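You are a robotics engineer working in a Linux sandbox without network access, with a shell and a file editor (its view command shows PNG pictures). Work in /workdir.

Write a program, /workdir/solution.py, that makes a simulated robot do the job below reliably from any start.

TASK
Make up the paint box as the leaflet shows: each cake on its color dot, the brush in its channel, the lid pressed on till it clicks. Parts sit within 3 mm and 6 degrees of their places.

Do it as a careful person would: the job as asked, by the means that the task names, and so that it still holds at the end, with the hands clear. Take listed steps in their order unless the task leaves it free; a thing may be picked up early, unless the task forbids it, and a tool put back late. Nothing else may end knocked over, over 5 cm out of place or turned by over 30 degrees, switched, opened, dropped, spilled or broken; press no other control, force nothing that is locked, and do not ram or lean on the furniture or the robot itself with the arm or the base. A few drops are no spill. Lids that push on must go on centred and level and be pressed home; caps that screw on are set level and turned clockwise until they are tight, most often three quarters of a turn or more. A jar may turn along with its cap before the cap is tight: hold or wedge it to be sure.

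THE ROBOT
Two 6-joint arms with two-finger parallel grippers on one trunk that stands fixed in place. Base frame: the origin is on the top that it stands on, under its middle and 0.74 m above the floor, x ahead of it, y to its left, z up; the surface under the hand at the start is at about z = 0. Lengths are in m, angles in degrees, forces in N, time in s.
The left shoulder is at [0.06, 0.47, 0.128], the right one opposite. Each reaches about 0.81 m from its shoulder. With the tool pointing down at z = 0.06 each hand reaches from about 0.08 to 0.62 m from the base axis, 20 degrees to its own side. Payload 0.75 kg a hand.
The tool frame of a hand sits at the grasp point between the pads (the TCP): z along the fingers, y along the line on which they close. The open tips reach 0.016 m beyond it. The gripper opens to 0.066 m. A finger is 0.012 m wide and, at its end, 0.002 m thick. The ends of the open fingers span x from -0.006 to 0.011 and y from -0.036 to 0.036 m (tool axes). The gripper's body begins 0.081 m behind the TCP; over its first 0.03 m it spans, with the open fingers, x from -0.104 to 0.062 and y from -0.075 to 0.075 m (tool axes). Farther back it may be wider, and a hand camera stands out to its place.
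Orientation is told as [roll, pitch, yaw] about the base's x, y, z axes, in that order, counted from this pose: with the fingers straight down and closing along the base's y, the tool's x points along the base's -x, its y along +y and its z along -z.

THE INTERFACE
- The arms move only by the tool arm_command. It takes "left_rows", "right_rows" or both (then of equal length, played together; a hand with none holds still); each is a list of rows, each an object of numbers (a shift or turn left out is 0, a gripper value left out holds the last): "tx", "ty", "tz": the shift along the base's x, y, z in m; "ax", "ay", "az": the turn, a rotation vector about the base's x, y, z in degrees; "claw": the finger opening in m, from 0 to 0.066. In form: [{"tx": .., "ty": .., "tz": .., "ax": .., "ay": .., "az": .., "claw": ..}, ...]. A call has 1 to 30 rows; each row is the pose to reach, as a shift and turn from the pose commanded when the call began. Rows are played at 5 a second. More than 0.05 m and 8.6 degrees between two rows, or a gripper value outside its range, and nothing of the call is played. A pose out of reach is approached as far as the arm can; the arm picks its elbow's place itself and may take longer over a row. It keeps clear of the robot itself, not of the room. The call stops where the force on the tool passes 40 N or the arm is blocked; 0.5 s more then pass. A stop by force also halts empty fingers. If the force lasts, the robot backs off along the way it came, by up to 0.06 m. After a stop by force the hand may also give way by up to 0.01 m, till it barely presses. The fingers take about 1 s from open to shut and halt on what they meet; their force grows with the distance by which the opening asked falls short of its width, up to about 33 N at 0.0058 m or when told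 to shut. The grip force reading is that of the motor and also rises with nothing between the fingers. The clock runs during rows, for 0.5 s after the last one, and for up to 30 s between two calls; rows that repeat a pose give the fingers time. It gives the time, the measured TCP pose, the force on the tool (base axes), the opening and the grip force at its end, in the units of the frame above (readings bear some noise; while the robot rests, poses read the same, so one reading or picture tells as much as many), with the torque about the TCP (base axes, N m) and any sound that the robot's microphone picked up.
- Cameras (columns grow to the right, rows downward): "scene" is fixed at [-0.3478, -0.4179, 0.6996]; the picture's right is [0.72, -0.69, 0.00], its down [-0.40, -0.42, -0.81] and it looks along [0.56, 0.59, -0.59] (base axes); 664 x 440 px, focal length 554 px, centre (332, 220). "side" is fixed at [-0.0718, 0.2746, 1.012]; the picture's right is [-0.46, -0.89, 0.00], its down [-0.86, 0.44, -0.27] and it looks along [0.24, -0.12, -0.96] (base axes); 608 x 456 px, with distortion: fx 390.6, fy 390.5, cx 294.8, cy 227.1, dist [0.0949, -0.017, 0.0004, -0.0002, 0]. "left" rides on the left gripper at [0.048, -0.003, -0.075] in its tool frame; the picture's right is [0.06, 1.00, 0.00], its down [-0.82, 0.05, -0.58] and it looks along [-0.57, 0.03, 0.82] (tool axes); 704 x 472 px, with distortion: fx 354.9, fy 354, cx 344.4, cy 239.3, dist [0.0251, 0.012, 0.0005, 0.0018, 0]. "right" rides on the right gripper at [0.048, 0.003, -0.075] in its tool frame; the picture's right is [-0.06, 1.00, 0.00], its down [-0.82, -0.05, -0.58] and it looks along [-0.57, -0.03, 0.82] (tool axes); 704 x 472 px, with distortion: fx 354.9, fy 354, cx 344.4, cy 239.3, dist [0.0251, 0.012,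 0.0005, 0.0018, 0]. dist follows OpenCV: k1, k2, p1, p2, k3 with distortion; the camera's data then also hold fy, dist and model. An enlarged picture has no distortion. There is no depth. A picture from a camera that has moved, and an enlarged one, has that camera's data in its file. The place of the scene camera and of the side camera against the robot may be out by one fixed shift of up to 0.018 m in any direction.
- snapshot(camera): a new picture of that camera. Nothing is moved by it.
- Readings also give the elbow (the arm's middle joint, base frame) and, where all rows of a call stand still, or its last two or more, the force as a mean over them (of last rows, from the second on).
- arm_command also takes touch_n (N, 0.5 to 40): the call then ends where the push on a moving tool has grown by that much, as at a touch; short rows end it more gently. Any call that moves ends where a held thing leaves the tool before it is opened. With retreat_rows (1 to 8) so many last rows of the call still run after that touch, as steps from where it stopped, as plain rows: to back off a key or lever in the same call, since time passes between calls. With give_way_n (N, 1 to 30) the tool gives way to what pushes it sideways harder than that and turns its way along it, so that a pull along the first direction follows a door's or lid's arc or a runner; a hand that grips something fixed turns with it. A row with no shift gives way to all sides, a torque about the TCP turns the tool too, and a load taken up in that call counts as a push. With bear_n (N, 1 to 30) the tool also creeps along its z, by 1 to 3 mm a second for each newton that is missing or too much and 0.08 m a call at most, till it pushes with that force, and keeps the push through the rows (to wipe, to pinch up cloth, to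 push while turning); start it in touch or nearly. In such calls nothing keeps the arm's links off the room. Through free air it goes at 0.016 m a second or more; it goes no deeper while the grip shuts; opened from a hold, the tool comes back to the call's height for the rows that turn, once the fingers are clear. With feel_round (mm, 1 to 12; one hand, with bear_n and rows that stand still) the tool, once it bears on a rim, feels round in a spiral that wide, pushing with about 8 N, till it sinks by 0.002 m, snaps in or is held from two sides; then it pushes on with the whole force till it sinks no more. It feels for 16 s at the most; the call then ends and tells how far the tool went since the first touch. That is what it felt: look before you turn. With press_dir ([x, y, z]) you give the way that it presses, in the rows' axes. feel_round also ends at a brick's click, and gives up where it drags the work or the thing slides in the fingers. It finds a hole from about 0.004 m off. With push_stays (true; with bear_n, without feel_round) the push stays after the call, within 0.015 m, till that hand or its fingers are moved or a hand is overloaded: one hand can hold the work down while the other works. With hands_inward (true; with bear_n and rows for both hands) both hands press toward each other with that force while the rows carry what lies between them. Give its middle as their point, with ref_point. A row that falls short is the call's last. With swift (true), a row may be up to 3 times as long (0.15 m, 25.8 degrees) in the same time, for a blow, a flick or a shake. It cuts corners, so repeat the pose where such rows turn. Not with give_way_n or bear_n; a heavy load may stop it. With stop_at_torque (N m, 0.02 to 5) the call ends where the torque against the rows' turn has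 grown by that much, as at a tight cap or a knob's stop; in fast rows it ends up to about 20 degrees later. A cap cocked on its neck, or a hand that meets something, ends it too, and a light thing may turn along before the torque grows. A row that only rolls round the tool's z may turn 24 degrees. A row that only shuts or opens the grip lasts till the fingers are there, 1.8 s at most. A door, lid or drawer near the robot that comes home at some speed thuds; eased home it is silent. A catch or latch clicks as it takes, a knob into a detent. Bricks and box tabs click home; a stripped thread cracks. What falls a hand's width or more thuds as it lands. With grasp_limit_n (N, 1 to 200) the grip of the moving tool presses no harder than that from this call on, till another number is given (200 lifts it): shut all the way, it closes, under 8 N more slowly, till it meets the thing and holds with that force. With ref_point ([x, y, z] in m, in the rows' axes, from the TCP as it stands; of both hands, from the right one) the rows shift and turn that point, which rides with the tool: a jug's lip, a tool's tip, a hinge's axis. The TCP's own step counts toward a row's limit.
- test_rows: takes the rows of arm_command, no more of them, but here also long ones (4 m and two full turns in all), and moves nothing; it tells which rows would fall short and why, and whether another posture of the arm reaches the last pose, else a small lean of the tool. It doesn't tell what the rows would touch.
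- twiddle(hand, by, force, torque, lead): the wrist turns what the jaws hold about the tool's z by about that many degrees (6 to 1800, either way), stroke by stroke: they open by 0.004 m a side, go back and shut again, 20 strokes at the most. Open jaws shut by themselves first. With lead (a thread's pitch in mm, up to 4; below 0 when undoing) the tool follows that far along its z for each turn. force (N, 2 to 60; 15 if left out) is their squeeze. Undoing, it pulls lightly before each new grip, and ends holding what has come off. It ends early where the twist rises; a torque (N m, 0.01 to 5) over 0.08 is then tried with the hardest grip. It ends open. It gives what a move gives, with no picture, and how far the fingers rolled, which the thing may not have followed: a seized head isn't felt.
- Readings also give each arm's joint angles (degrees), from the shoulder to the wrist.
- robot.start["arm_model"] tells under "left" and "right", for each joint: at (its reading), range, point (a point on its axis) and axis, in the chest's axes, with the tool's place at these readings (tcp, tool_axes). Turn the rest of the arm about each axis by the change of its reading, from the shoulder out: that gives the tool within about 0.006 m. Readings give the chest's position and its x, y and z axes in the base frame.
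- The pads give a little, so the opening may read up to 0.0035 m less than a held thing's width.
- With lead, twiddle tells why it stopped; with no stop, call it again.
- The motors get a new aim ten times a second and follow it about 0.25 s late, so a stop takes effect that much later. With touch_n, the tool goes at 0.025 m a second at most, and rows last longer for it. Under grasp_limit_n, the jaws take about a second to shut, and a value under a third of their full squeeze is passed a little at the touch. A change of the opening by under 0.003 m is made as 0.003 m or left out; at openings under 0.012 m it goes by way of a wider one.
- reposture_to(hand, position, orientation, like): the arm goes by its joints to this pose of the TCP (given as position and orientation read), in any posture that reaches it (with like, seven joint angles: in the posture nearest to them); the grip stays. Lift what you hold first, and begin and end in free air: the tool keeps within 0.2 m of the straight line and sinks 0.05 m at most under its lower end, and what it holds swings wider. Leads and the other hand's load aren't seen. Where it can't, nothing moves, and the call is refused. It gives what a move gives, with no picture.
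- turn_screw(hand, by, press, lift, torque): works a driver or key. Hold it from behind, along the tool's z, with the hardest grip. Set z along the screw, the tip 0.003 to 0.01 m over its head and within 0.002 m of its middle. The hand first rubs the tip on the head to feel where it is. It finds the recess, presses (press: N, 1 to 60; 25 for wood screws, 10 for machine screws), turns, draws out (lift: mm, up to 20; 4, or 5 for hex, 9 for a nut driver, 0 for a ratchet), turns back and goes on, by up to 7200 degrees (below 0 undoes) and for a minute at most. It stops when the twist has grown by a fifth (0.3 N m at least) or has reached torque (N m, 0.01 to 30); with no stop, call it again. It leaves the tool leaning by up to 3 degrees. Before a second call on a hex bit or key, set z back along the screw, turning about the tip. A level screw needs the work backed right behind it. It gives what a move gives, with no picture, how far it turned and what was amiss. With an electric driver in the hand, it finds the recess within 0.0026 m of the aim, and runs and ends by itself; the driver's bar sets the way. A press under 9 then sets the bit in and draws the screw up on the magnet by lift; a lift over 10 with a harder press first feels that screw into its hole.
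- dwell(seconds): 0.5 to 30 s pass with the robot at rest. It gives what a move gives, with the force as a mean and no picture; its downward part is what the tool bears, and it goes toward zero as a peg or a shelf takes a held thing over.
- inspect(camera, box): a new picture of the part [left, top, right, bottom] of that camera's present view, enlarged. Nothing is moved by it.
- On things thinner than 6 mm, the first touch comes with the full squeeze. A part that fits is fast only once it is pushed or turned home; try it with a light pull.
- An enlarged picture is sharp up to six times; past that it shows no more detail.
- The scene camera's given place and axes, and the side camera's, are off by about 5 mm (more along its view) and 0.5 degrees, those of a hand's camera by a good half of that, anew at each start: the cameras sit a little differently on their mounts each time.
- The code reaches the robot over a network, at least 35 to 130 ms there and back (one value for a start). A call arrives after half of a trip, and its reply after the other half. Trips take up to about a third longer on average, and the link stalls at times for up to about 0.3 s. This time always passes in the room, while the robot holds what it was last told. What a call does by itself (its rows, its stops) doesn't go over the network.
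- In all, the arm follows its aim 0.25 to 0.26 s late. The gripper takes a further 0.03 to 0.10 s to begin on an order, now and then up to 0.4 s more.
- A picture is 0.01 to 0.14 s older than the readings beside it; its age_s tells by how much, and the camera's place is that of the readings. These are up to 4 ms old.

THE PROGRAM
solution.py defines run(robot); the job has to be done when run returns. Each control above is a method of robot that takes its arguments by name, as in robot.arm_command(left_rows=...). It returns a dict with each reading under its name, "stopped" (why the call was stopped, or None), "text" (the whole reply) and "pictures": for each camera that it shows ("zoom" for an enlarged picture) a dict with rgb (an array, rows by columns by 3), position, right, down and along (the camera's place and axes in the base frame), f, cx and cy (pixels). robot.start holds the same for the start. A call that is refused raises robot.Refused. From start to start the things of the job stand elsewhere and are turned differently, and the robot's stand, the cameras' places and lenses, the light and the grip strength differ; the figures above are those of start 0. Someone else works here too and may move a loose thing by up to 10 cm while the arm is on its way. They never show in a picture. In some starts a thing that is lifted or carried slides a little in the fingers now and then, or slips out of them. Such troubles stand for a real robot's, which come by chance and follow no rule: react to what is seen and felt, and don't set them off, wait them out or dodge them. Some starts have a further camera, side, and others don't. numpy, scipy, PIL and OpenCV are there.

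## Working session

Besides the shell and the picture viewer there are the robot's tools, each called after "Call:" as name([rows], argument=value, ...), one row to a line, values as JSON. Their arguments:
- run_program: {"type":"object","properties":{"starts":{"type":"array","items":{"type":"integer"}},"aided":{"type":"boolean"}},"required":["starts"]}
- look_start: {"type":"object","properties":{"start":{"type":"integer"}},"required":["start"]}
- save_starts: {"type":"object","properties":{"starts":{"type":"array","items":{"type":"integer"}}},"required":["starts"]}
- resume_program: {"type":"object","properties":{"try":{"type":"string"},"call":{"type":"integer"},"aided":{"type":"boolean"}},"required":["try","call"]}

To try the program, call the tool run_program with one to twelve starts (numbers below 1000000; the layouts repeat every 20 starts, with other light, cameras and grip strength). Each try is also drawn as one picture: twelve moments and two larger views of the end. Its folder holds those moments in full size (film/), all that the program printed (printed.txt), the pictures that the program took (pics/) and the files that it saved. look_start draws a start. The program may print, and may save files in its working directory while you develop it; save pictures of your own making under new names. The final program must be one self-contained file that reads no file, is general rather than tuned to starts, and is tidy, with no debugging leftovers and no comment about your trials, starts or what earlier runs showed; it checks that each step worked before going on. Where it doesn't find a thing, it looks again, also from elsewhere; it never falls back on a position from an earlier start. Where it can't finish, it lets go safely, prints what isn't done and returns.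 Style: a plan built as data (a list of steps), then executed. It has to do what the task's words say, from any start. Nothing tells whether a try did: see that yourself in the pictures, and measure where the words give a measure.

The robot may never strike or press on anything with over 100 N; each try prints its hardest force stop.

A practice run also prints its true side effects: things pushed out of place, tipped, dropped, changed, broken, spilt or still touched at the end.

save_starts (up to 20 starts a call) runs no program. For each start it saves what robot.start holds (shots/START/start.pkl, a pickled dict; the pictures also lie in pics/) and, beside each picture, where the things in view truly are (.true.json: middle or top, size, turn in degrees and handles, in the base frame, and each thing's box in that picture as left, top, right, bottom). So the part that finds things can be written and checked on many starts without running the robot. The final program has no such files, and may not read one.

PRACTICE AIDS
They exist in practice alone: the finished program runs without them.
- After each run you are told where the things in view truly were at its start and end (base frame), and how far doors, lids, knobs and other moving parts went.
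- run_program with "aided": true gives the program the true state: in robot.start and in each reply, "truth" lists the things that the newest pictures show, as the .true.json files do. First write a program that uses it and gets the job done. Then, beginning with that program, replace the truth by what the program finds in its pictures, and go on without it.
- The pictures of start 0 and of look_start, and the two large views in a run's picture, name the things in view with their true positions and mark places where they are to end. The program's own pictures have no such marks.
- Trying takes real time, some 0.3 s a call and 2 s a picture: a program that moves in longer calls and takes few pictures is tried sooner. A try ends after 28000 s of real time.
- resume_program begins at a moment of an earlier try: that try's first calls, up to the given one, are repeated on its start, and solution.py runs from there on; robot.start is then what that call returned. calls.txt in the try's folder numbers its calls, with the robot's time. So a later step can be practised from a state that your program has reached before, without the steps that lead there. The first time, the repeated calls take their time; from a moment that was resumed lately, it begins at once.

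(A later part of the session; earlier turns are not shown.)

Call:
run_program(starts=[101,114,115,116,117,118,119,120,128,122,124,125], aided=true)

```text
start 101: the program ran to its end; ended at 5 s after 3 calls; force stops 0; side effects: none; picture: runs/032_start101/film.png
truly, at the start (base frame, m): paint cake middle [0.197, 0.262, 0.016], turned -52.0 degrees; paint cake middle [0.335, -0.226, 0.016], turned 145.0 degrees; paint cake middle [0.273, 0.189, 0.016], turned 162.0 degrees; paint cake middle [0.361, -0.345, 0.011], turned 148.0 degrees; paint cake middle [0.256, -0.239, 0.016], turned -27.0 degrees; paint cake middle [0.215, 0.153, 0.016], turned 132.0 degrees; paint cake middle [0.17, -0.18, 0.007], turned 143.0 degrees; paint cake middle [0.353, 0.15, 0.016], turned -44.0 degrees; paint cake middle [0.288, -0.297, 0.016], turned 177.0 degrees; paint cake middle [0.308, 0.267, 0.016], turned 107.0 degrees; paint cake middle [0.406, 0.218, 0.016], turned -132.0 degrees; paint brush middle [0.202, -0.03, 0.022], turned -90.0 degrees; paint case lid middle [0.363, -0.03, 0.018], turned -90.0 degrees; paint case middle [0.272, -0.03, 0.013], turned -90.0 degrees; paint kit board middle [0.297, -0.03, 0.011], turned -90.0 degrees; paint box leaflet middle [0.571, -0.103, 0.133], turned -101.0 degrees
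truly, at the end (base frame, m): paint cake middle [0.197, 0.262, 0.016], turned -52.0 degrees; paint cake middle [0.335, -0.226, 0.016], turned 145.0 degrees; paint cake middle [0.273, 0.189, 0.016], turned 162.0 degrees; paint cake middle [0.361, -0.345, 0.011], turned 148.0 degrees; paint cake middle [0.256, -0.239, 0.016], turned -27.0 degrees; paint cake middle [0.215, 0.153, 0.016], turned 132.0 degrees; paint cake middle [0.17, -0.18, 0.007], turned 143.0 degrees; paint cake middle [0.353, 0.15, 0.016], turned -44.0 degrees; paint cake middle [0.288, -0.297, 0.016], turned 177.0 degrees; paint cake middle [0.308, 0.267, 0.016], turned 107.0 degrees; paint cake middle [0.406, 0.218, 0.016], turned -132.0 degrees; paint brush middle [0.202, -0.03, 0.022], turned -90.0 degrees; paint case lid middle [0.363, -0.03, 0.018], turned -90.0 degrees; day cup middle [0.21, -0.424, 0.015], turned -90.0 degrees; day cup middle [0.28, -0.403, 0.015], turned -90.0 degrees; timer battery middle [0.36, -0.417, 0.029], turned -90.0 degrees
*step.arguments)
    ~~~~~~~~~~~^^^^^^^^^^^^^^^^^^^^^^^^
  File "solution.py", line 1349, in calibrate
    views = [arm.look()]
             ~~~~~~~~^^
  File "solution.py", line 2105, in look
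    LOG.append(dict(n=self.robot.n,h=self.name,tag=TAG[0],pic=self.robot.pic,joints=v.joints,eye=v.eye,tip=v.tip,opening=v.opening,balance=v.balance,truth=self.robot.truth,state=STATE[0]())); return v
                                                                                                                                           ^^^^^^^^^
AttributeError: 'View' object has no attribute 'balance'

start 114: the program ran to its end; ended at 5 s after 3 calls; force stops 0; side effects: none; picture: runs/032_start114/film.png
truly, at the start (base frame, m): paint cake middle [0.195, 0.306, 0.016], turned -175.0 degrees; paint cake middle [0.27, -0.175, 0.016], turned 18.0 degrees; paint cake middle [0.253, 0.221, 0.016], turned 28.0 degrees; paint cake middle [0.342, -0.166, 0.016], turned 119.0 degrees; paint cake middle [0.319, -0.257, 0.016], turned 41.0 degrees; paint cake middle [0.207, 0.144, 0.016], turned -74.0 degrees; paint cake middle [0.383, -0.227, 0.016], turned 81.0 degrees; paint cake middle [0.42, 0.287, 0.011], turned -90.0 degrees; paint cake middle [0.429, -0.271, 0.01], turned -154.0 degrees; paint cake middle [0.203, -0.125, 0.016], turned -83.0 degrees; paint cake middle [0.172, 0.201, 0.011], turned -134.0 degrees; paint brush middle [0.202, 0.02, 0.022], turned -90.0 degrees; paint case lid middle [0.363, 0.02, 0.018], turned -90.0 degrees; paint case middle [0.272, 0.02, 0.013], turned -90.0 degrees; paint kit board middle [0.297, 0.02, 0.011], turned -90.0 degrees; paint box leaflet middle [0.589, 0.061, 0.133], turned -96.0 degrees
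truly, at the end (base frame, m): paint cake middle [0.195, 0.306, 0.016], turned -175.0 degrees; paint cake middle [0.27, -0.175, 0.016], turned 18.0 degrees; paint cake middle [0.253, 0.221, 0.016], turned 28.0 degrees; paint cake middle [0.342, -0.166, 0.016], turned 119.0 degrees; paint cake middle [0.319, -0.257, 0.016], turned 41.0 degrees; paint cake middle [0.207, 0.144, 0.016], turned -74.0 degrees; paint cake middle [0.383, -0.227, 0.016], turned 81.0 degrees; paint cake middle [0.42, 0.287, 0.011], turned -90.0 degrees; paint cake middle [0.429, -0.271, 0.01], turned -154.0 degrees; paint cake middle [0.203, -0.125, 0.016], turned -83.0 degrees; paint cake middle [0.172, 0.201, 0.011], turned -134.0 degrees; paint brush middle [0.202, 0.02, 0.022], turned -90.0 degrees; paint case lid middle [0.363, 0.02, 0.018], turned -90.0 degrees; day cup middle [0.21, -0.374, 0.015], turned -90.0 degrees; day cup middle [0.28, -0.353, 0.015], turned -90.0 degrees; day cup middle [0.28, -0.425, 0.015], turned -90.0 degrees
*step.arguments)
    ~~~~~~~~~~~^^^^^^^^^^^^^^^^^^^^^^^^
  File "solution.py", line 1349, in calibrate
    views = [arm.look()]
             ~~~~~~~~^^
  File "solution.py", line 2105, in look
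    LOG.append(dict(n=self.robot.n,h=self.name,tag=TAG[0],pic=self.robot.pic,joints=v.joints,eye=v.eye,tip=v.tip,opening=v.opening,balance=v.balance,truth=self.robot.truth,state=STATE[0]())); return v
                                                                                                                                           ^^^^^^^^^
AttributeError: 'View' object has no attribute 'balance'

start 115: the program ran to its end; ended at 5 s after 3 calls; force stops 0; side effects: none; picture: runs/032_start115/film.png
truly, at the start (base frame, m): paint cake middle [0.112, 0.312, 0.007], turned 86.0 degrees; paint cake middle [0.314, -0.264, 0.016], turned -125.0 degrees; paint cake middle [0.342, 0.284, 0.007], turned -104.0 degrees; paint cake middle [0.394, -0.323, 0.016], turned -31.0 degrees; paint cake middle [0.209, -0.165, 0.016], turned -37.0 degrees; paint cake middle [0.309, 0.141, 0.016], turned -1.0 degrees; paint cake middle [0.36, -0.199, 0.016], turned 101.0 degrees; paint cake middle [0.237, 0.165, 0.016], turned 101.0 degrees; paint cake middle [0.183, -0.285, 0.014], turned -145.0 degrees; paint cake middle [0.288, 0.255, 0.016], turned 96.0 degrees; paint cake middle [0.334, 0.217, 0.016], turned 92.0 degrees; paint brush middle [0.202, -0.03, 0.022], turned -90.0 degrees; paint case lid middle [0.363, -0.03, 0.018], turned -90.0 degrees; paint case middle [0.272, -0.03, 0.013], turned -90.0 degrees; paint kit board middle [0.297, -0.03, 0.011], turned -90.0 degrees; paint box leaflet middle [0.558, 0.073, 0.133], turned -93.0 degrees
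truly, at the end (base frame, m): paint cake middle [0.112, 0.312, 0.007], turned 86.0 degrees; paint cake middle [0.314, -0.264, 0.016], turned -125.0 degrees; paint cake middle [0.342, 0.284, 0.007], turned -104.0 degrees; paint cake middle [0.394, -0.323, 0.016], turned -31.0 degrees; paint cake middle [0.209, -0.165, 0.016], turned -37.0 degrees; paint cake middle [0.309, 0.141, 0.016], turned -1.0 degrees; paint cake middle [0.36, -0.199, 0.016], turned 101.0 degrees; paint cake middle [0.237, 0.165, 0.016], turned 101.0 degrees; paint cake middle [0.183, -0.285, 0.014], turned -145.0 degrees; paint cake middle [0.288, 0.255, 0.016], turned 96.0 degrees; paint cake middle [0.334, 0.217, 0.016], turned 92.0 degrees; paint brush middle [0.202, -0.03, 0.022], turned -90.0 degrees; paint case lid middle [0.363, -0.03, 0.018], turned -90.0 degrees; day cup middle [0.28, -0.403, 0.015], turned -90.0 degrees; day cup middle [0.21, -0.424, 0.015], turned -90.0 degrees; timer battery middle [0.36, -0.417, 0.029], turned -90.0 degrees
*step.arguments)
    ~~~~~~~~~~~^^^^^^^^^^^^^^^^^^^^^^^^
  File "solution.py", line 1349, in calibrate
    views = [arm.look()]
             ~~~~~~~~^^
  File "solution.py", line 2105, in look
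    LOG.append(dict(n=self.robot.n,h=self.name,tag=TAG[0],pic=self.robot.pic,joints=v.joints,eye=v.eye,tip=v.tip,opening=v.opening,balance=v.balance,truth=self.robot.truth,state=STATE[0]())); return v
                                                                                                                                           ^^^^^^^^^
AttributeError: 'View' object has no attribute 'balance'

start 116: the program ran to its end; ended at 5 s after 3 calls; force stops 0; side effects: none; picture: runs/032_start116/film.png
truly, at the start (base frame, m): paint cake middle [0.154, 0.323, 0.007], turned 52.0 degrees; paint cake middle [0.42, -0.266, 0.012], turned -57.0 degrees; paint cake middle [0.329, 0.274, 0.014], turned -30.0 degrees; paint cake middle [0.172, -0.246, 0.007], turned 3.0 degrees; paint cake middle [0.328, -0.206, 0.016], turned -56.0 degrees; paint cake middle [0.221, 0.206, 0.016], turned -143.0 degrees; paint cake middle [0.345, -0.336, 0.013], turned 47.0 degrees; paint cake middle [0.349, 0.213, 0.016], turned -158.0 degrees; paint cake middle [0.169, -0.332, 0.007], turned 42.0 degrees; paint cake middle [0.173, 0.151, 0.011], turned 127.0 degrees; paint cake middle [0.403, 0.256, 0.016], turned -118.0 degrees; paint brush middle [0.202, -0.03, 0.022], turned -90.0 degrees; paint case lid middle [0.363, -0.03, 0.018], turned -90.0 degrees; paint case middle [0.272, -0.03, 0.013], turned -90.0 degrees; paint kit board middle [0.297, -0.03, 0.011], turned -90.0 degrees; paint box leaflet middle [0.592, -0.026, 0.133], turned -87.0 degrees
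truly, at the end (base frame, m): paint cake middle [0.154, 0.323, 0.007], turned 52.0 degrees; paint cake middle [0.42, -0.266, 0.012], turned -57.0 degrees; paint cake middle [0.329, 0.274, 0.014], turned -30.0 degrees; paint cake middle [0.172, -0.246, 0.007], turned 3.0 degrees; paint cake middle [0.328, -0.206, 0.016], turned -56.0 degrees; paint cake middle [0.221, 0.206, 0.016], turned -143.0 degrees; paint cake middle [0.345, -0.336, 0.013], turned 47.0 degrees; paint cake middle [0.349, 0.213, 0.016], turned -158.0 degrees; paint cake middle [0.169, -0.332, 0.007], turned 42.0 degrees; paint cake middle [0.173, 0.151, 0.011], turned 127.0 degrees; paint cake middle [0.403, 0.256, 0.016], turned -118.0 degrees; paint brush middle [0.202, -0.03, 0.022], turned -90.0 degrees; paint case lid middle [0.363, -0.03, 0.018], turned -90.0 degrees; day cup middle [0.28, -0.403, 0.015], turned -90.0 degrees; day cup middle [0.21, -0.424, 0.015], turned -90.0 degrees; timer battery middle [0.36, -0.417, 0.029], turned -90.0 degrees
*step.arguments)
    ~~~~~~~~~~~^^^^^^^^^^^^^^^^^^^^^^^^
  File "solution.py", line 1349, in calibrate
    views = [arm.look()]
             ~~~~~~~~^^
  File "solution.py", line 2105, in look
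    LOG.append(dict(n=self.robot.n,h=self.name,tag=TAG[0],pic=self.robot.pic,joints=v.joints,eye=v.eye,tip=v.tip,opening=v.opening,balance=v.balance,truth=self.robot.truth,state=STATE[0]())); return v
                                                                                                                                           ^^^^^^^^^
AttributeError: 'View' object has no attribute 'balance'

start 117: the program ran to its end; ended at 5 s after 3 calls; force stops 0; side effects: none; picture: runs/032_start117/film.png
truly, at the start (base frame, m): paint cake middle [0.203, 0.285, 0.011], turned -43.0 degrees; paint cake middle [0.277, -0.26, 0.016], turned 103.0 degrees; paint cake middle [0.298, 0.137, 0.016], turned 6.0 degrees; paint cake middle [0.388, -0.343, 0.011], turned 133.0 degrees; paint cake middle [0.36, -0.257, 0.016], turned -31.0 degrees; paint cake middle [0.404, 0.281, 0.007], turned 86.0 degrees; paint cake middle [0.201, -0.219, 0.016], turned -122.0 degrees; paint cake middle [0.419, 0.232, 0.012], turned -132.0 degrees; paint cake middle [0.177, -0.322, 0.01], turned 4.0 degrees; paint cake middle [0.209, 0.131, 0.016], turned 32.0 degrees; paint cake middle [0.35, 0.241, 0.016], turned -115.0 degrees; paint brush middle [0.202, -0.03, 0.022], turned -90.0 degrees; paint case lid middle [0.363, -0.03, 0.018], turned -90.0 degrees; paint case middle [0.272, -0.03, 0.013], turned -90.0 degrees; paint kit board middle [0.297, -0.03, 0.011], turned -90.0 degrees; timer battery middle [0.36, -0.417, 0.029], turned -90.0 degrees
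truly, at the end (base frame, m): paint cake middle [0.203, 0.285, 0.011], turned -43.0 degrees; paint cake middle [0.277, -0.26, 0.016], turned 103.0 degrees; paint cake middle [0.298, 0.137, 0.016], turned 6.0 degrees; paint cake middle [0.388, -0.343, 0.011], turned 133.0 degrees; paint cake middle [0.36, -0.257, 0.016], turned -31.0 degrees; paint cake middle [0.404, 0.281, 0.007], turned 86.0 degrees; paint cake middle [0.201, -0.219, 0.016], turned -122.0 degrees; paint cake middle [0.419, 0.232, 0.012], turned -132.0 degrees; paint cake middle [0.177, -0.322, 0.01], turned 4.0 degrees; paint cake middle [0.209, 0.131, 0.016], turned 32.0 degrees; paint cake middle [0.35, 0.241, 0.016], turned -115.0 degrees; paint brush middle [0.202, -0.03, 0.022], turned -90.0 degrees; paint case lid middle [0.363, -0.03, 0.018], turned -90.0 degrees; day cup middle [0.21, -0.424, 0.015], turned -90.0 degrees; day cup middle [0.28, -0.403, 0.015], turned -90.0 degrees; timer battery middle [0.36, -0.417, 0.029], turned -90.0 degrees
*step.arguments)
    ~~~~~~~~~~~^^^^^^^^^^^^^^^^^^^^^^^^
  File "solution.py", line 1349, in calibrate
    views = [arm.look()]
             ~~~~~~~~^^
  File "solution.py", line 2105, in look
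    LOG.append(dict(n=self.robot.n,h=self.name,tag=TAG[0],pic=self.robot.pic,joints=v.joints,eye=v.eye,tip=v.tip,opening=v.opening,balance=v.balance,truth=self.robot.truth,state=STATE[0]())); return v
                                                                                                                                           ^^^^^^^^^
AttributeError: 'View' object has no attribute 'balance'

start 118: the program ran to its end; ended at 6 s after 3 calls; force stops 0; side effects: none; picture: runs/032_start118/film.png
truly, at the start (base frame, m): paint cake middle [0.247, 0.332, 0.016], turned 150.0 degrees; paint cake middle [0.389, -0.183, 0.016], turned -86.0 degrees; paint cake middle [0.332, 0.361, 0.016], turned 138.0 degrees; paint cake middle [0.316, -0.158, 0.016], turned 103.0 degrees; paint cake middle [0.183, -0.112, 0.015], turned 120.0 degrees; paint cake middle [0.312, 0.312, 0.016], turned -174.0 degrees; paint cake middle [0.212, -0.244, 0.01], turned 109.0 degrees; paint cake middle [0.362, 0.26, 0.016], turned -86.0 degrees; paint cake middle [0.268, -0.249, 0.007], turned -81.0 degrees; paint cake middle [0.296, 0.243, 0.016], turned 163.0 degrees; paint cake middle [0.237, 0.275, 0.016], turned -28.0 degrees; paint brush middle [0.202, 0.07, 0.022], turned -90.0 degrees; paint case lid middle [0.363, 0.07, 0.018], turned -90.0 degrees; paint box leaflet middle [0.536, -0.04, 0.133], turned -92.0 degrees; paint kit board middle [0.297, 0.07, 0.011], turned -90.0 degrees; paint case middle [0.272, 0.07, 0.013], turned -90.0 degrees
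truly, at the end (base frame, m): paint cake middle [0.247, 0.332, 0.016], turned 150.0 degrees; paint cake middle [0.389, -0.183, 0.016], turned -86.0 degrees; paint cake middle [0.332, 0.361, 0.016], turned 138.0 degrees; paint cake middle [0.316, -0.158, 0.016], turned 103.0 degrees; paint cake middle [0.183, -0.112, 0.015], turned 120.0 degrees; paint cake middle [0.312, 0.312, 0.016], turned -174.0 degrees; paint cake middle [0.212, -0.244, 0.01], turned 109.0 degrees; paint cake middle [0.362, 0.26, 0.016], turned -86.0 degrees; paint cake middle [0.268, -0.249, 0.007], turned -81.0 degrees; paint cake middle [0.296, 0.243, 0.016], turned 163.0 degrees; paint cake middle [0.237, 0.275, 0.016], turned -28.0 degrees; paint brush middle [0.202, 0.07, 0.022], turned -90.0 degrees; paint case lid middle [0.363, 0.07, 0.018], turned -90.0 degrees; paint case middle [0.272, 0.07, 0.013], turned -90.0 degrees; paint kit board middle [0.297, 0.07, 0.011], turned -90.0 degrees; day cup middle [0.21, -0.397, 0.015], turned -90.0 degrees
*step.arguments)
    ~~~~~~~~~~~^^^^^^^^^^^^^^^^^^^^^^^^
  File "solution.py", line 1349, in calibrate
    views = [arm.look()]
             ~~~~~~~~^^
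  File "solution.py", line 2105, in look
    LOG.append(dict(n=self.robot.n,h=self.name,tag=TAG[0],pic=self.robot.pic,joints=v.joints,eye=v.eye,tip=v.tip,opening=v.opening,balance=v.balance,truth=self.robot.truth,state=STATE[0]())); return v
                                                                                                                                           ^^^^^^^^^
AttributeError: 'View' object has no attribute 'balance'

start 119: the program ran to its end; ended at 5 s after 3 calls; force stops 0; side effects: none; picture: runs/032_start119/film.png
truly, at the start (base frame, m): paint cake middle [0.18, 0.235, 0.013], turned 96.0 degrees; paint cake middle [0.178, -0.343, 0.007], turned 17.0 degrees; paint cake middle [0.306, 0.281, 0.012], turned 132.0 degrees; paint cake middle [0.247, -0.263, 0.016], turned 79.0 degrees; paint cake middle [0.386, -0.334, 0.014], turned -35.0 degrees; paint cake middle [0.355, 0.203, 0.016], turned -121.0 degrees; paint cake middle [0.324, -0.262, 0.016], turned -61.0 degrees; paint cake middle [0.283, 0.157, 0.016], turned -96.0 degrees; paint cake middle [0.183, -0.176, 0.014], turned -131.0 degrees; paint cake middle [0.285, 0.202, 0.016], turned -50.0 degrees; paint cake middle [0.4, 0.26, 0.016], turned 180.0 degrees; paint brush middle [0.202, -0.03, 0.022], turned -90.0 degrees; paint case lid middle [0.363, -0.03, 0.018], turned -90.0 degrees; paint case middle [0.272, -0.03, 0.013], turned -90.0 degrees; paint kit board middle [0.297, -0.03, 0.011], turned -90.0 degrees; paint box leaflet middle [0.557, -0.103, 0.133], turned -95.0 degrees
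truly, at the end (base frame, m): paint cake middle [0.18, 0.235, 0.013], turned 96.0 degrees; paint cake middle [0.178, -0.343, 0.007], turned 17.0 degrees; paint cake middle [0.306, 0.281, 0.012], turned 132.0 degrees; paint cake middle [0.247, -0.263, 0.016], turned 79.0 degrees; paint cake middle [0.386, -0.334, 0.014], turned -35.0 degrees; paint cake middle [0.355, 0.203, 0.016], turned -121.0 degrees; paint cake middle [0.324, -0.262, 0.016], turned -61.0 degrees; paint cake middle [0.283, 0.157, 0.016], turned -96.0 degrees; paint cake middle [0.183, -0.176, 0.014], turned -131.0 degrees; paint cake middle [0.285, 0.202, 0.016], turned -50.0 degrees; paint cake middle [0.4, 0.26, 0.016], turned 180.0 degrees; paint brush middle [0.202, -0.03, 0.022], turned -90.0 degrees; paint case lid middle [0.363, -0.03, 0.018], turned -90.0 degrees; day cup middle [0.21, -0.424, 0.015], turned -90.0 degrees; day cup middle [0.28, -0.403, 0.015], turned -90.0 degrees; timer battery middle [0.36, -0.417, 0.029], turned -90.0 degrees
*step.arguments)
    ~~~~~~~~~~~^^^^^^^^^^^^^^^^^^^^^^^^
  File "solution.py", line 1349, in calibrate
    views = [arm.look()]
             ~~~~~~~~^^
  File "solution.py", line 2105, in look
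    LOG.append(dict(n=self.robot.n,h=self.name,tag=TAG[0],pic=self.robot.pic,joints=v.joints,eye=v.eye,tip=v.tip,opening=v.opening,balance=v.balance,truth=self.robot.truth,state=STATE[0]())); return v
                                                                                                                                           ^^^^^^^^^
AttributeError: 'View' object has no attribute 'balance'

start 120: the program ran to its end; ended at 6 s after 3 calls; force stops 0; side effects: none; picture: runs/032_start120/film.png
truly, at the start (base frame, m): paint cake middle [0.091, 0.337, 0.007], turned -145.0 degrees; paint cake middle [0.27, -0.166, 0.016], turned 0.0 degrees; paint cake middle [0.278, 0.285, 0.016], turned 56.0 degrees; paint cake middle [0.405, -0.244, 0.011], turned -31.0 degrees; paint cake middle [0.401, -0.189, 0.016], turned 3.0 degrees; paint cake middle [0.2, 0.255, 0.016], turned -142.0 degrees; paint cake middle [0.281, -0.243, 0.011], turned -53.0 degrees; paint cake middle [0.362, 0.26, 0.016], turned -86.0 degrees; paint cake middle [0.242, -0.116, 0.016], turned 61.0 degrees; paint cake middle [0.384, 0.383, 0.007], turned -98.0 degrees; paint cake middle [0.397, 0.306, 0.016], turned 51.0 degrees; paint brush middle [0.202, 0.07, 0.022], turned -90.0 degrees; paint case lid middle [0.363, 0.07, 0.018], turned -90.0 degrees; paint case middle [0.272, 0.07, 0.013], turned -90.0 degrees; paint kit board middle [0.297, 0.07, 0.011], turned -90.0 degrees; day cup middle [0.28, -0.303, 0.015], turned -90.0 degrees
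truly, at the end (base frame, m): paint cake middle [0.091, 0.337, 0.007], turned -145.0 degrees; paint cake middle [0.27, -0.166, 0.016], turned 0.0 degrees; paint cake middle [0.278, 0.285, 0.016], turned 56.0 degrees; paint cake middle [0.405, -0.244, 0.011], turned -31.0 degrees; paint cake middle [0.401, -0.189, 0.016], turned 3.0 degrees; paint cake middle [0.2, 0.255, 0.016], turned -142.0 degrees; paint cake middle [0.281, -0.243, 0.011], turned -53.0 degrees; paint cake middle [0.362, 0.26, 0.016], turned -86.0 degrees; paint cake middle [0.242, -0.116, 0.016], turned 61.0 degrees; paint cake middle [0.384, 0.383, 0.007], turned -98.0 degrees; paint cake middle [0.397, 0.306, 0.016], turned 51.0 degrees; paint brush middle [0.202, 0.07, 0.022], turned -90.0 degrees; paint case lid middle [0.363, 0.07, 0.018], turned -90.0 degrees; paint case middle [0.272, 0.07, 0.013], turned -90.0 degrees; paint kit board middle [0.297, 0.07, 0.011], turned -90.0 degrees; day cup middle [0.21, -0.397, 0.015], turned -90.0 degrees
*step.arguments)
    ~~~~~~~~~~~^^^^^^^^^^^^^^^^^^^^^^^^
  File "solution.py", line 1349, in calibrate
    views = [arm.look()]
             ~~~~~~~~^^
  File "solution.py", line 2105, in look
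    LOG.append(dict(n=self.robot.n,h=self.name,tag=TAG[0],pic=self.robot.pic,joints=v.joints,eye=v.eye,tip=v.tip,opening=v.opening,balance=v.balance,truth=self.robot.truth,state=STATE[0]())); return v
                                                                                                                                           ^^^^^^^^^
AttributeError: 'View' object has no attribute 'balance'

start 128: the program ran to its end; ended at 5 s after 3 calls; force stops 0; side effects: none; picture: runs/032_start128/film.png
truly, at the start (base frame, m): paint cake middle [0.129, 0.288, 0.007], turned 150.0 degrees; paint cake middle [0.179, -0.165, 0.013], turned -135.0 degrees; paint cake middle [0.173, 0.092, 0.01], turned -21.0 degrees; paint cake middle [0.25, -0.304, 0.016], turned 86.0 degrees; paint cake middle [0.185, -0.347, 0.01], turned 109.0 degrees; paint cake middle [0.287, 0.248, 0.016], turned 74.0 degrees; paint cake middle [0.385, -0.32, 0.016], turned -113.0 degrees; paint cake middle [0.218, 0.162, 0.016], turned -121.0 degrees; paint cake middle [0.276, -0.258, 0.016], turned -26.0 degrees; paint cake middle [0.398, 0.266, 0.016], turned 166.0 degrees; paint cake middle [0.402, 0.202, 0.016], turned -96.0 degrees; paint brush middle [0.202, -0.03, 0.022], turned -90.0 degrees; paint case lid middle [0.363, -0.03, 0.018], turned -90.0 degrees; timer battery middle [0.36, -0.417, 0.029], turned -90.0 degrees; day cup middle [0.28, -0.403, 0.015], turned -90.0 degrees; paint case middle [0.272, -0.03, 0.013], turned -90.0 degrees
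truly, at the end (base frame, m): paint cake middle [0.129, 0.288, 0.007], turned 150.0 degrees; paint cake middle [0.179, -0.165, 0.013], turned -135.0 degrees; paint cake middle [0.173, 0.092, 0.01], turned -21.0 degrees; paint cake middle [0.25, -0.304, 0.016], turned 86.0 degrees; paint cake middle [0.185, -0.347, 0.01], turned 109.0 degrees; paint cake middle [0.287, 0.248, 0.016], turned 74.0 degrees; paint cake middle [0.385, -0.32, 0.016], turned -113.0 degrees; paint cake middle [0.218, 0.162, 0.016], turned -121.0 degrees; paint cake middle [0.276, -0.258, 0.016], turned -26.0 degrees; paint cake middle [0.398, 0.266, 0.016], turned 166.0 degrees; paint cake middle [0.402, 0.202, 0.016], turned -96.0 degrees; paint brush middle [0.202, -0.03, 0.022], turned -90.0 degrees; paint case lid middle [0.363, -0.03, 0.018], turned -90.0 degrees; day cup middle [0.28, -0.403, 0.015], turned -90.0 degrees; day cup middle [0.21, -0.424, 0.015], turned -90.0 degrees; timer battery middle [0.36, -0.417, 0.029], turned -90.0 degrees
*step.arguments)
    ~~~~~~~~~~~^^^^^^^^^^^^^^^^^^^^^^^^
  File "solution.py", line 1349, in calibrate
    views = [arm.look()]
             ~~~~~~~~^^
  File "solution.py", line 2105, in look
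    LOG.append(dict(n=self.robot.n,h=self.name,tag=TAG[0],pic=self.robot.pic,joints=v.joints,eye=v.eye,tip=v.tip,opening=v.opening,balance=v.balance,truth=self.robot.truth,state=STATE[0]())); return v
                                                                                                                                           ^^^^^^^^^
AttributeError: 'View' object has no attribute 'balance'

start 122: the program ran to its end; ended at 5 s after 3 calls; force stops 0; side effects: none; picture: runs/032_start122/film.png
truly, at the start (base frame, m): paint cake middle [0.269, 0.348, 0.007], turned 148.0 degrees; paint cake middle [0.216, -0.242, 0.016], turned 11.0 degrees; paint cake middle [0.316, 0.187, 0.016], turned -174.0 degrees; paint cake middle [0.274, -0.31, 0.016], turned -149.0 degrees; paint cake middle [0.388, -0.3, 0.016], turned 145.0 degrees; paint cake middle [0.201, 0.178, 0.016], turned -48.0 degrees; paint cake middle [0.172, -0.295, 0.01], turned 21.0 degrees; paint cake middle [0.417, 0.258, 0.012], turned -92.0 degrees; paint cake middle [0.343, -0.282, 0.016], turned 155.0 degrees; paint cake middle [0.355, 0.155, 0.016], turned 175.0 degrees; paint cake middle [0.348, 0.286, 0.007], turned 120.0 degrees; paint brush middle [0.202, -0.03, 0.022], turned -90.0 degrees; paint case lid middle [0.363, -0.03, 0.018], turned -90.0 degrees; paint case middle [0.272, -0.03, 0.013], turned -90.0 degrees; paint kit board middle [0.297, -0.03, 0.011], turned -90.0 degrees; paint box leaflet middle [0.567, -0.111, 0.133], turned -103.0 degrees
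truly, at the end (base frame, m): paint cake middle [0.269, 0.348, 0.007], turned 148.0 degrees; paint cake middle [0.216, -0.242, 0.016], turned 11.0 degrees; paint cake middle [0.316, 0.187, 0.016], turned -174.0 degrees; paint cake middle [0.274, -0.31, 0.016], turned -149.0 degrees; paint cake middle [0.388, -0.3, 0.016], turned 145.0 degrees; paint cake middle [0.201, 0.178, 0.016], turned -48.0 degrees; paint cake middle [0.172, -0.295, 0.01], turned 21.0 degrees; paint cake middle [0.417, 0.258, 0.012], turned -92.0 degrees; paint cake middle [0.343, -0.282, 0.016], turned 155.0 degrees; paint cake middle [0.355, 0.155, 0.016], turned 175.0 degrees; paint cake middle [0.348, 0.286, 0.007], turned 120.0 degrees; paint brush middle [0.202, -0.03, 0.022], turned -90.0 degrees; paint case lid middle [0.363, -0.03, 0.018], turned -90.0 degrees; day cup middle [0.28, -0.403, 0.015], turned -90.0 degrees; day cup middle [0.21, -0.424, 0.015], turned -90.0 degrees; timer battery middle [0.36, -0.417, 0.029], turned -90.0 degrees
*step.arguments)
    ~~~~~~~~~~~^^^^^^^^^^^^^^^^^^^^^^^^
  File "solution.py", line 1349, in calibrate
    views = [arm.look()]
             ~~~~~~~~^^
  File "solution.py", line 2105, in look
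    LOG.append(dict(n=self.robot.n,h=self.name,tag=TAG[0],pic=self.robot.pic,joints=v.joints,eye=v.eye,tip=v.tip,opening=v.opening,balance=v.balance,truth=self.robot.truth,state=STATE[0]())); return v
                                                                                                                                           ^^^^^^^^^
AttributeError: 'View' object has no attribute 'balance'

start 124: the program ran to its end; ended at 6 s after 3 calls; force stops 0; side effects: none; picture: runs/032_start124/film.png
truly, at the start (base frame, m): paint cake middle [0.247, 0.368, 0.016], turned -146.0 degrees; paint cake middle [0.392, -0.173, 0.016], turned 1.0 degrees; paint cake middle [0.306, 0.387, 0.007], turned 67.0 degrees; paint cake middle [0.239, -0.245, 0.007], turned 84.0 degrees; paint cake middle [0.182, -0.081, 0.013], turned 90.0 degrees; paint cake middle [0.298, 0.237, 0.016], turned 180.0 degrees; paint cake middle [0.176, -0.209, 0.012], turned -149.0 degrees; paint cake middle [0.353, 0.269, 0.016], turned -120.0 degrees; paint cake middle [0.294, -0.162, 0.016], turned -44.0 degrees; paint cake middle [0.193, 0.217, 0.016], turned 46.0 degrees; paint cake middle [0.288, 0.283, 0.016], turned -71.0 degrees; paint brush middle [0.202, 0.07, 0.022], turned -90.0 degrees; paint case lid middle [0.363, 0.07, 0.018], turned -90.0 degrees; paint case middle [0.272, 0.07, 0.013], turned -90.0 degrees; paint kit board middle [0.297, 0.07, 0.011], turned -90.0 degrees; paint box leaflet middle [0.524, 0.135, 0.133], turned -90.0 degrees
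truly, at the end (base frame, m): paint cake middle [0.247, 0.368, 0.016], turned -146.0 degrees; paint cake middle [0.392, -0.173, 0.016], turned 1.0 degrees; paint cake middle [0.306, 0.387, 0.007], turned 67.0 degrees; paint cake middle [0.239, -0.245, 0.007], turned 84.0 degrees; paint cake middle [0.182, -0.081, 0.013], turned 90.0 degrees; paint cake middle [0.298, 0.237, 0.016], turned 180.0 degrees; paint cake middle [0.176, -0.209, 0.012], turned -149.0 degrees; paint cake middle [0.353, 0.269, 0.016], turned -120.0 degrees; paint cake middle [0.294, -0.162, 0.016], turned -44.0 degrees; paint cake middle [0.193, 0.217, 0.016], turned 46.0 degrees; paint cake middle [0.288, 0.283, 0.016], turned -71.0 degrees; paint brush middle [0.202, 0.07, 0.022], turned -90.0 degrees; paint case lid middle [0.363, 0.07, 0.018], turned -90.0 degrees; paint case middle [0.272, 0.07, 0.013], turned -90.0 degrees; paint kit board middle [0.297, 0.07, 0.011], turned -90.0 degrees; day cup middle [0.21, -0.397, 0.015], turned -90.0 degrees
*step.arguments)
    ~~~~~~~~~~~^^^^^^^^^^^^^^^^^^^^^^^^
  File "solution.py", line 1349, in calibrate
    views = [arm.look()]
             ~~~~~~~~^^
  File "solution.py", line 2105, in look
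    LOG.append(dict(n=self.robot.n,h=self.name,tag=TAG[0],pic=self.robot.pic,joints=v.joints,eye=v.eye,tip=v.tip,opening=v.opening,balance=v.balance,truth=self.robot.truth,state=STATE[0]())); return v
                                                                                                                                           ^^^^^^^^^
AttributeError: 'View' object has no attribute 'balance'

start 125: the program ran to its end; ended at 6 s after 3 calls; force stops 0; side effects: none; picture: runs/032_start125/film.png
truly, at the start (base frame, m): paint cake middle [0.25, 0.247, 0.016], turned -138.0 degrees; paint cake middle [0.194, -0.158, 0.016], turned -122.0 degrees; paint cake middle [0.416, 0.27, 0.012], turned -46.0 degrees; paint cake middle [0.33, -0.22, 0.016], turned -150.0 degrees; paint cake middle [0.295, -0.274, 0.016], turned 24.0 degrees; paint cake middle [0.363, 0.189, 0.016], turned 97.0 degrees; paint cake middle [0.23, -0.335, 0.014], turned 19.0 degrees; paint cake middle [0.346, 0.285, 0.01], turned -110.0 degrees; paint cake middle [0.397, -0.336, 0.013], turned -27.0 degrees; paint cake middle [0.244, 0.173, 0.016], turned 163.0 degrees; paint cake middle [0.173, 0.187, 0.011], turned 98.0 degrees; paint brush middle [0.202, -0.03, 0.022], turned -90.0 degrees; paint case lid middle [0.363, -0.03, 0.018], turned -90.0 degrees; paint case middle [0.272, -0.03, 0.013], turned -90.0 degrees; paint kit board middle [0.297, -0.03, 0.011], turned -90.0 degrees; paint box leaflet middle [0.575, -0.023, 0.133], turned -95.0 degrees
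truly, at the end (base frame, m): paint cake middle [0.25, 0.247, 0.016], turned -138.0 degrees; paint cake middle [0.194, -0.158, 0.016], turned -122.0 degrees; paint cake middle [0.416, 0.27, 0.012], turned -46.0 degrees; paint cake middle [0.33, -0.22, 0.016], turned -150.0 degrees; paint cake middle [0.295, -0.274, 0.016], turned 24.0 degrees; paint cake middle [0.363, 0.189, 0.016], turned 97.0 degrees; paint cake middle [0.23, -0.335, 0.014], turned 19.0 degrees; paint cake middle [0.346, 0.285, 0.01], turned -110.0 degrees; paint cake middle [0.397, -0.336, 0.013], turned -27.0 degrees; paint cake middle [0.244, 0.173, 0.016], turned 163.0 degrees; paint cake middle [0.173, 0.187, 0.011], turned 98.0 degrees; paint brush middle [0.202, -0.03, 0.022], turned -90.0 degrees; paint case lid middle [0.363, -0.03, 0.018], turned -90.0 degrees; day cup middle [0.21, -0.424, 0.015], turned -90.0 degrees; day cup middle [0.28, -0.403, 0.015], turned -90.0 degrees; timer battery middle [0.36, -0.417, 0.029], turned -90.0 degrees
*step.arguments)
    ~~~~~~~~~~~^^^^^^^^^^^^^^^^^^^^^^^^
  File "solution.py", line 1349, in calibrate
    views = [arm.look()]
             ~~~~~~~~^^
  File "solution.py", line 2105, in look
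    LOG.append(dict(n=self.robot.n,h=self.name,tag=TAG[0],pic=self.robot.pic,joints=v.joints,eye=v.eye,tip=v.tip,opening=v.opening,balance=v.balance,truth=self.robot.truth,state=STATE[0]())); return v
                                                                                                                                           ^^^^^^^^^
AttributeError: 'View' object has no attribute 'balance'
```

```bash
cd /workdir && grep -n "balance" dev.py && sed -i 's/balance=v.balance/balance=self.balance/' dev.py && grep -n "balance" dev.py; python3 final.py && wc -l solution.py && diff solution.py old/final_032.py && echo same
```

```text
26:    LOG.append(dict(n=self.robot.n,h=self.name,tag=TAG[0],pic=self.robot.pic,joints=v.joints,eye=v.eye,tip=v.tip,opening=v.opening,balance=v.balance,truth=self.robot.truth,state=STATE[0]())); return v
26:    LOG.append(dict(n=self.robot.n,h=self.name,tag=TAG[0],pic=self.robot.pic,joints=v.joints,eye=v.eye,tip=v.tip,opening=v.opening,balance=self.balance,truth=self.robot.truth,state=STATE[0]())); return v
once: ['run', 'numpy']
undefined: set()
2048 lines; long: []
2048 solution.py
same
```

Call:
run_program(starts=[101])

```text
start 101: the program ran to its end; ended at 1135 s after 981 calls; force stops 0; side effects: none; picture: runs/033_start101/film.png
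truly, at the start (base frame, m): paint cake middle [0.197, 0.262, 0.016], turned -52.0 degrees; paint cake middle [0.335, -0.226, 0.016], turned 145.0 degrees; paint cake middle [0.273, 0.189, 0.016], turned 162.0 degrees; paint cake middle [0.361, -0.345, 0.011], turned 148.0 degrees; paint cake middle [0.256, -0.239, 0.016], turned -27.0 degrees; paint cake middle [0.215, 0.153, 0.016], turned 132.0 degrees; paint cake middle [0.17, -0.18, 0.007], turned 143.0 degrees; paint cake middle [0.353, 0.15, 0.016], turned -44.0 degrees; paint cake middle [0.288, -0.297, 0.016], turned 177.0 degrees; paint cake middle [0.308, 0.267, 0.016], turned 107.0 degrees; paint cake middle [0.406, 0.218, 0.016], turned -132.0 degrees; paint brush middle [0.202, -0.03, 0.022], turned -90.0 degrees; paint case lid middle [0.363, -0.03, 0.018], turned -90.0 degrees; paint case middle [0.272, -0.03, 0.013], turned -90.0 degrees; paint kit board middle [0.297, -0.03, 0.011], turned -90.0 degrees; paint box leaflet middle [0.571, -0.103, 0.133], turned -101.0 degrees
truly, at the end (base frame, m): paint cake middle [0.272, 0.084, 0.019], turned -89.0 degrees; paint cake middle [0.272, 0.06, 0.019], turned 91.0 degrees; paint cake middle [0.273, 0.036, 0.019], turned 91.0 degrees; paint cake middle [0.273, 0.012, 0.019], turned -89.0 degrees; paint cake middle [0.274, -0.012, 0.019], turned 91.0 degrees; paint cake middle [0.274, -0.036, 0.019], turned -89.0 degrees; paint cake middle [0.275, -0.06, 0.019], turned -89.0 degrees; paint cake middle [0.275, -0.084, 0.019], turned 91.0 degrees; paint cake middle [0.276, -0.108, 0.019], turned -89.0 degrees; paint cake middle [0.276, -0.132, 0.019], turned -89.0 degrees; paint cake middle [0.277, -0.156, 0.019], turned 91.0 degrees; paint brush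 middle [0.251, -0.038, 0.017], turned -89.0 degrees; paint case lid middle [0.267, -0.036, 0.021], turned -89.0 degrees; day cup middle [0.28, -0.403, 0.015], turned -90.0 degrees; day cup middle [0.21, -0.424, 0.015], turned -90.0 degrees; timer battery middle [0.36, -0.417, 0.029], turned -90.0 degrees
Done: the cakes and the brush are in, and the lid has clicked shut.
```

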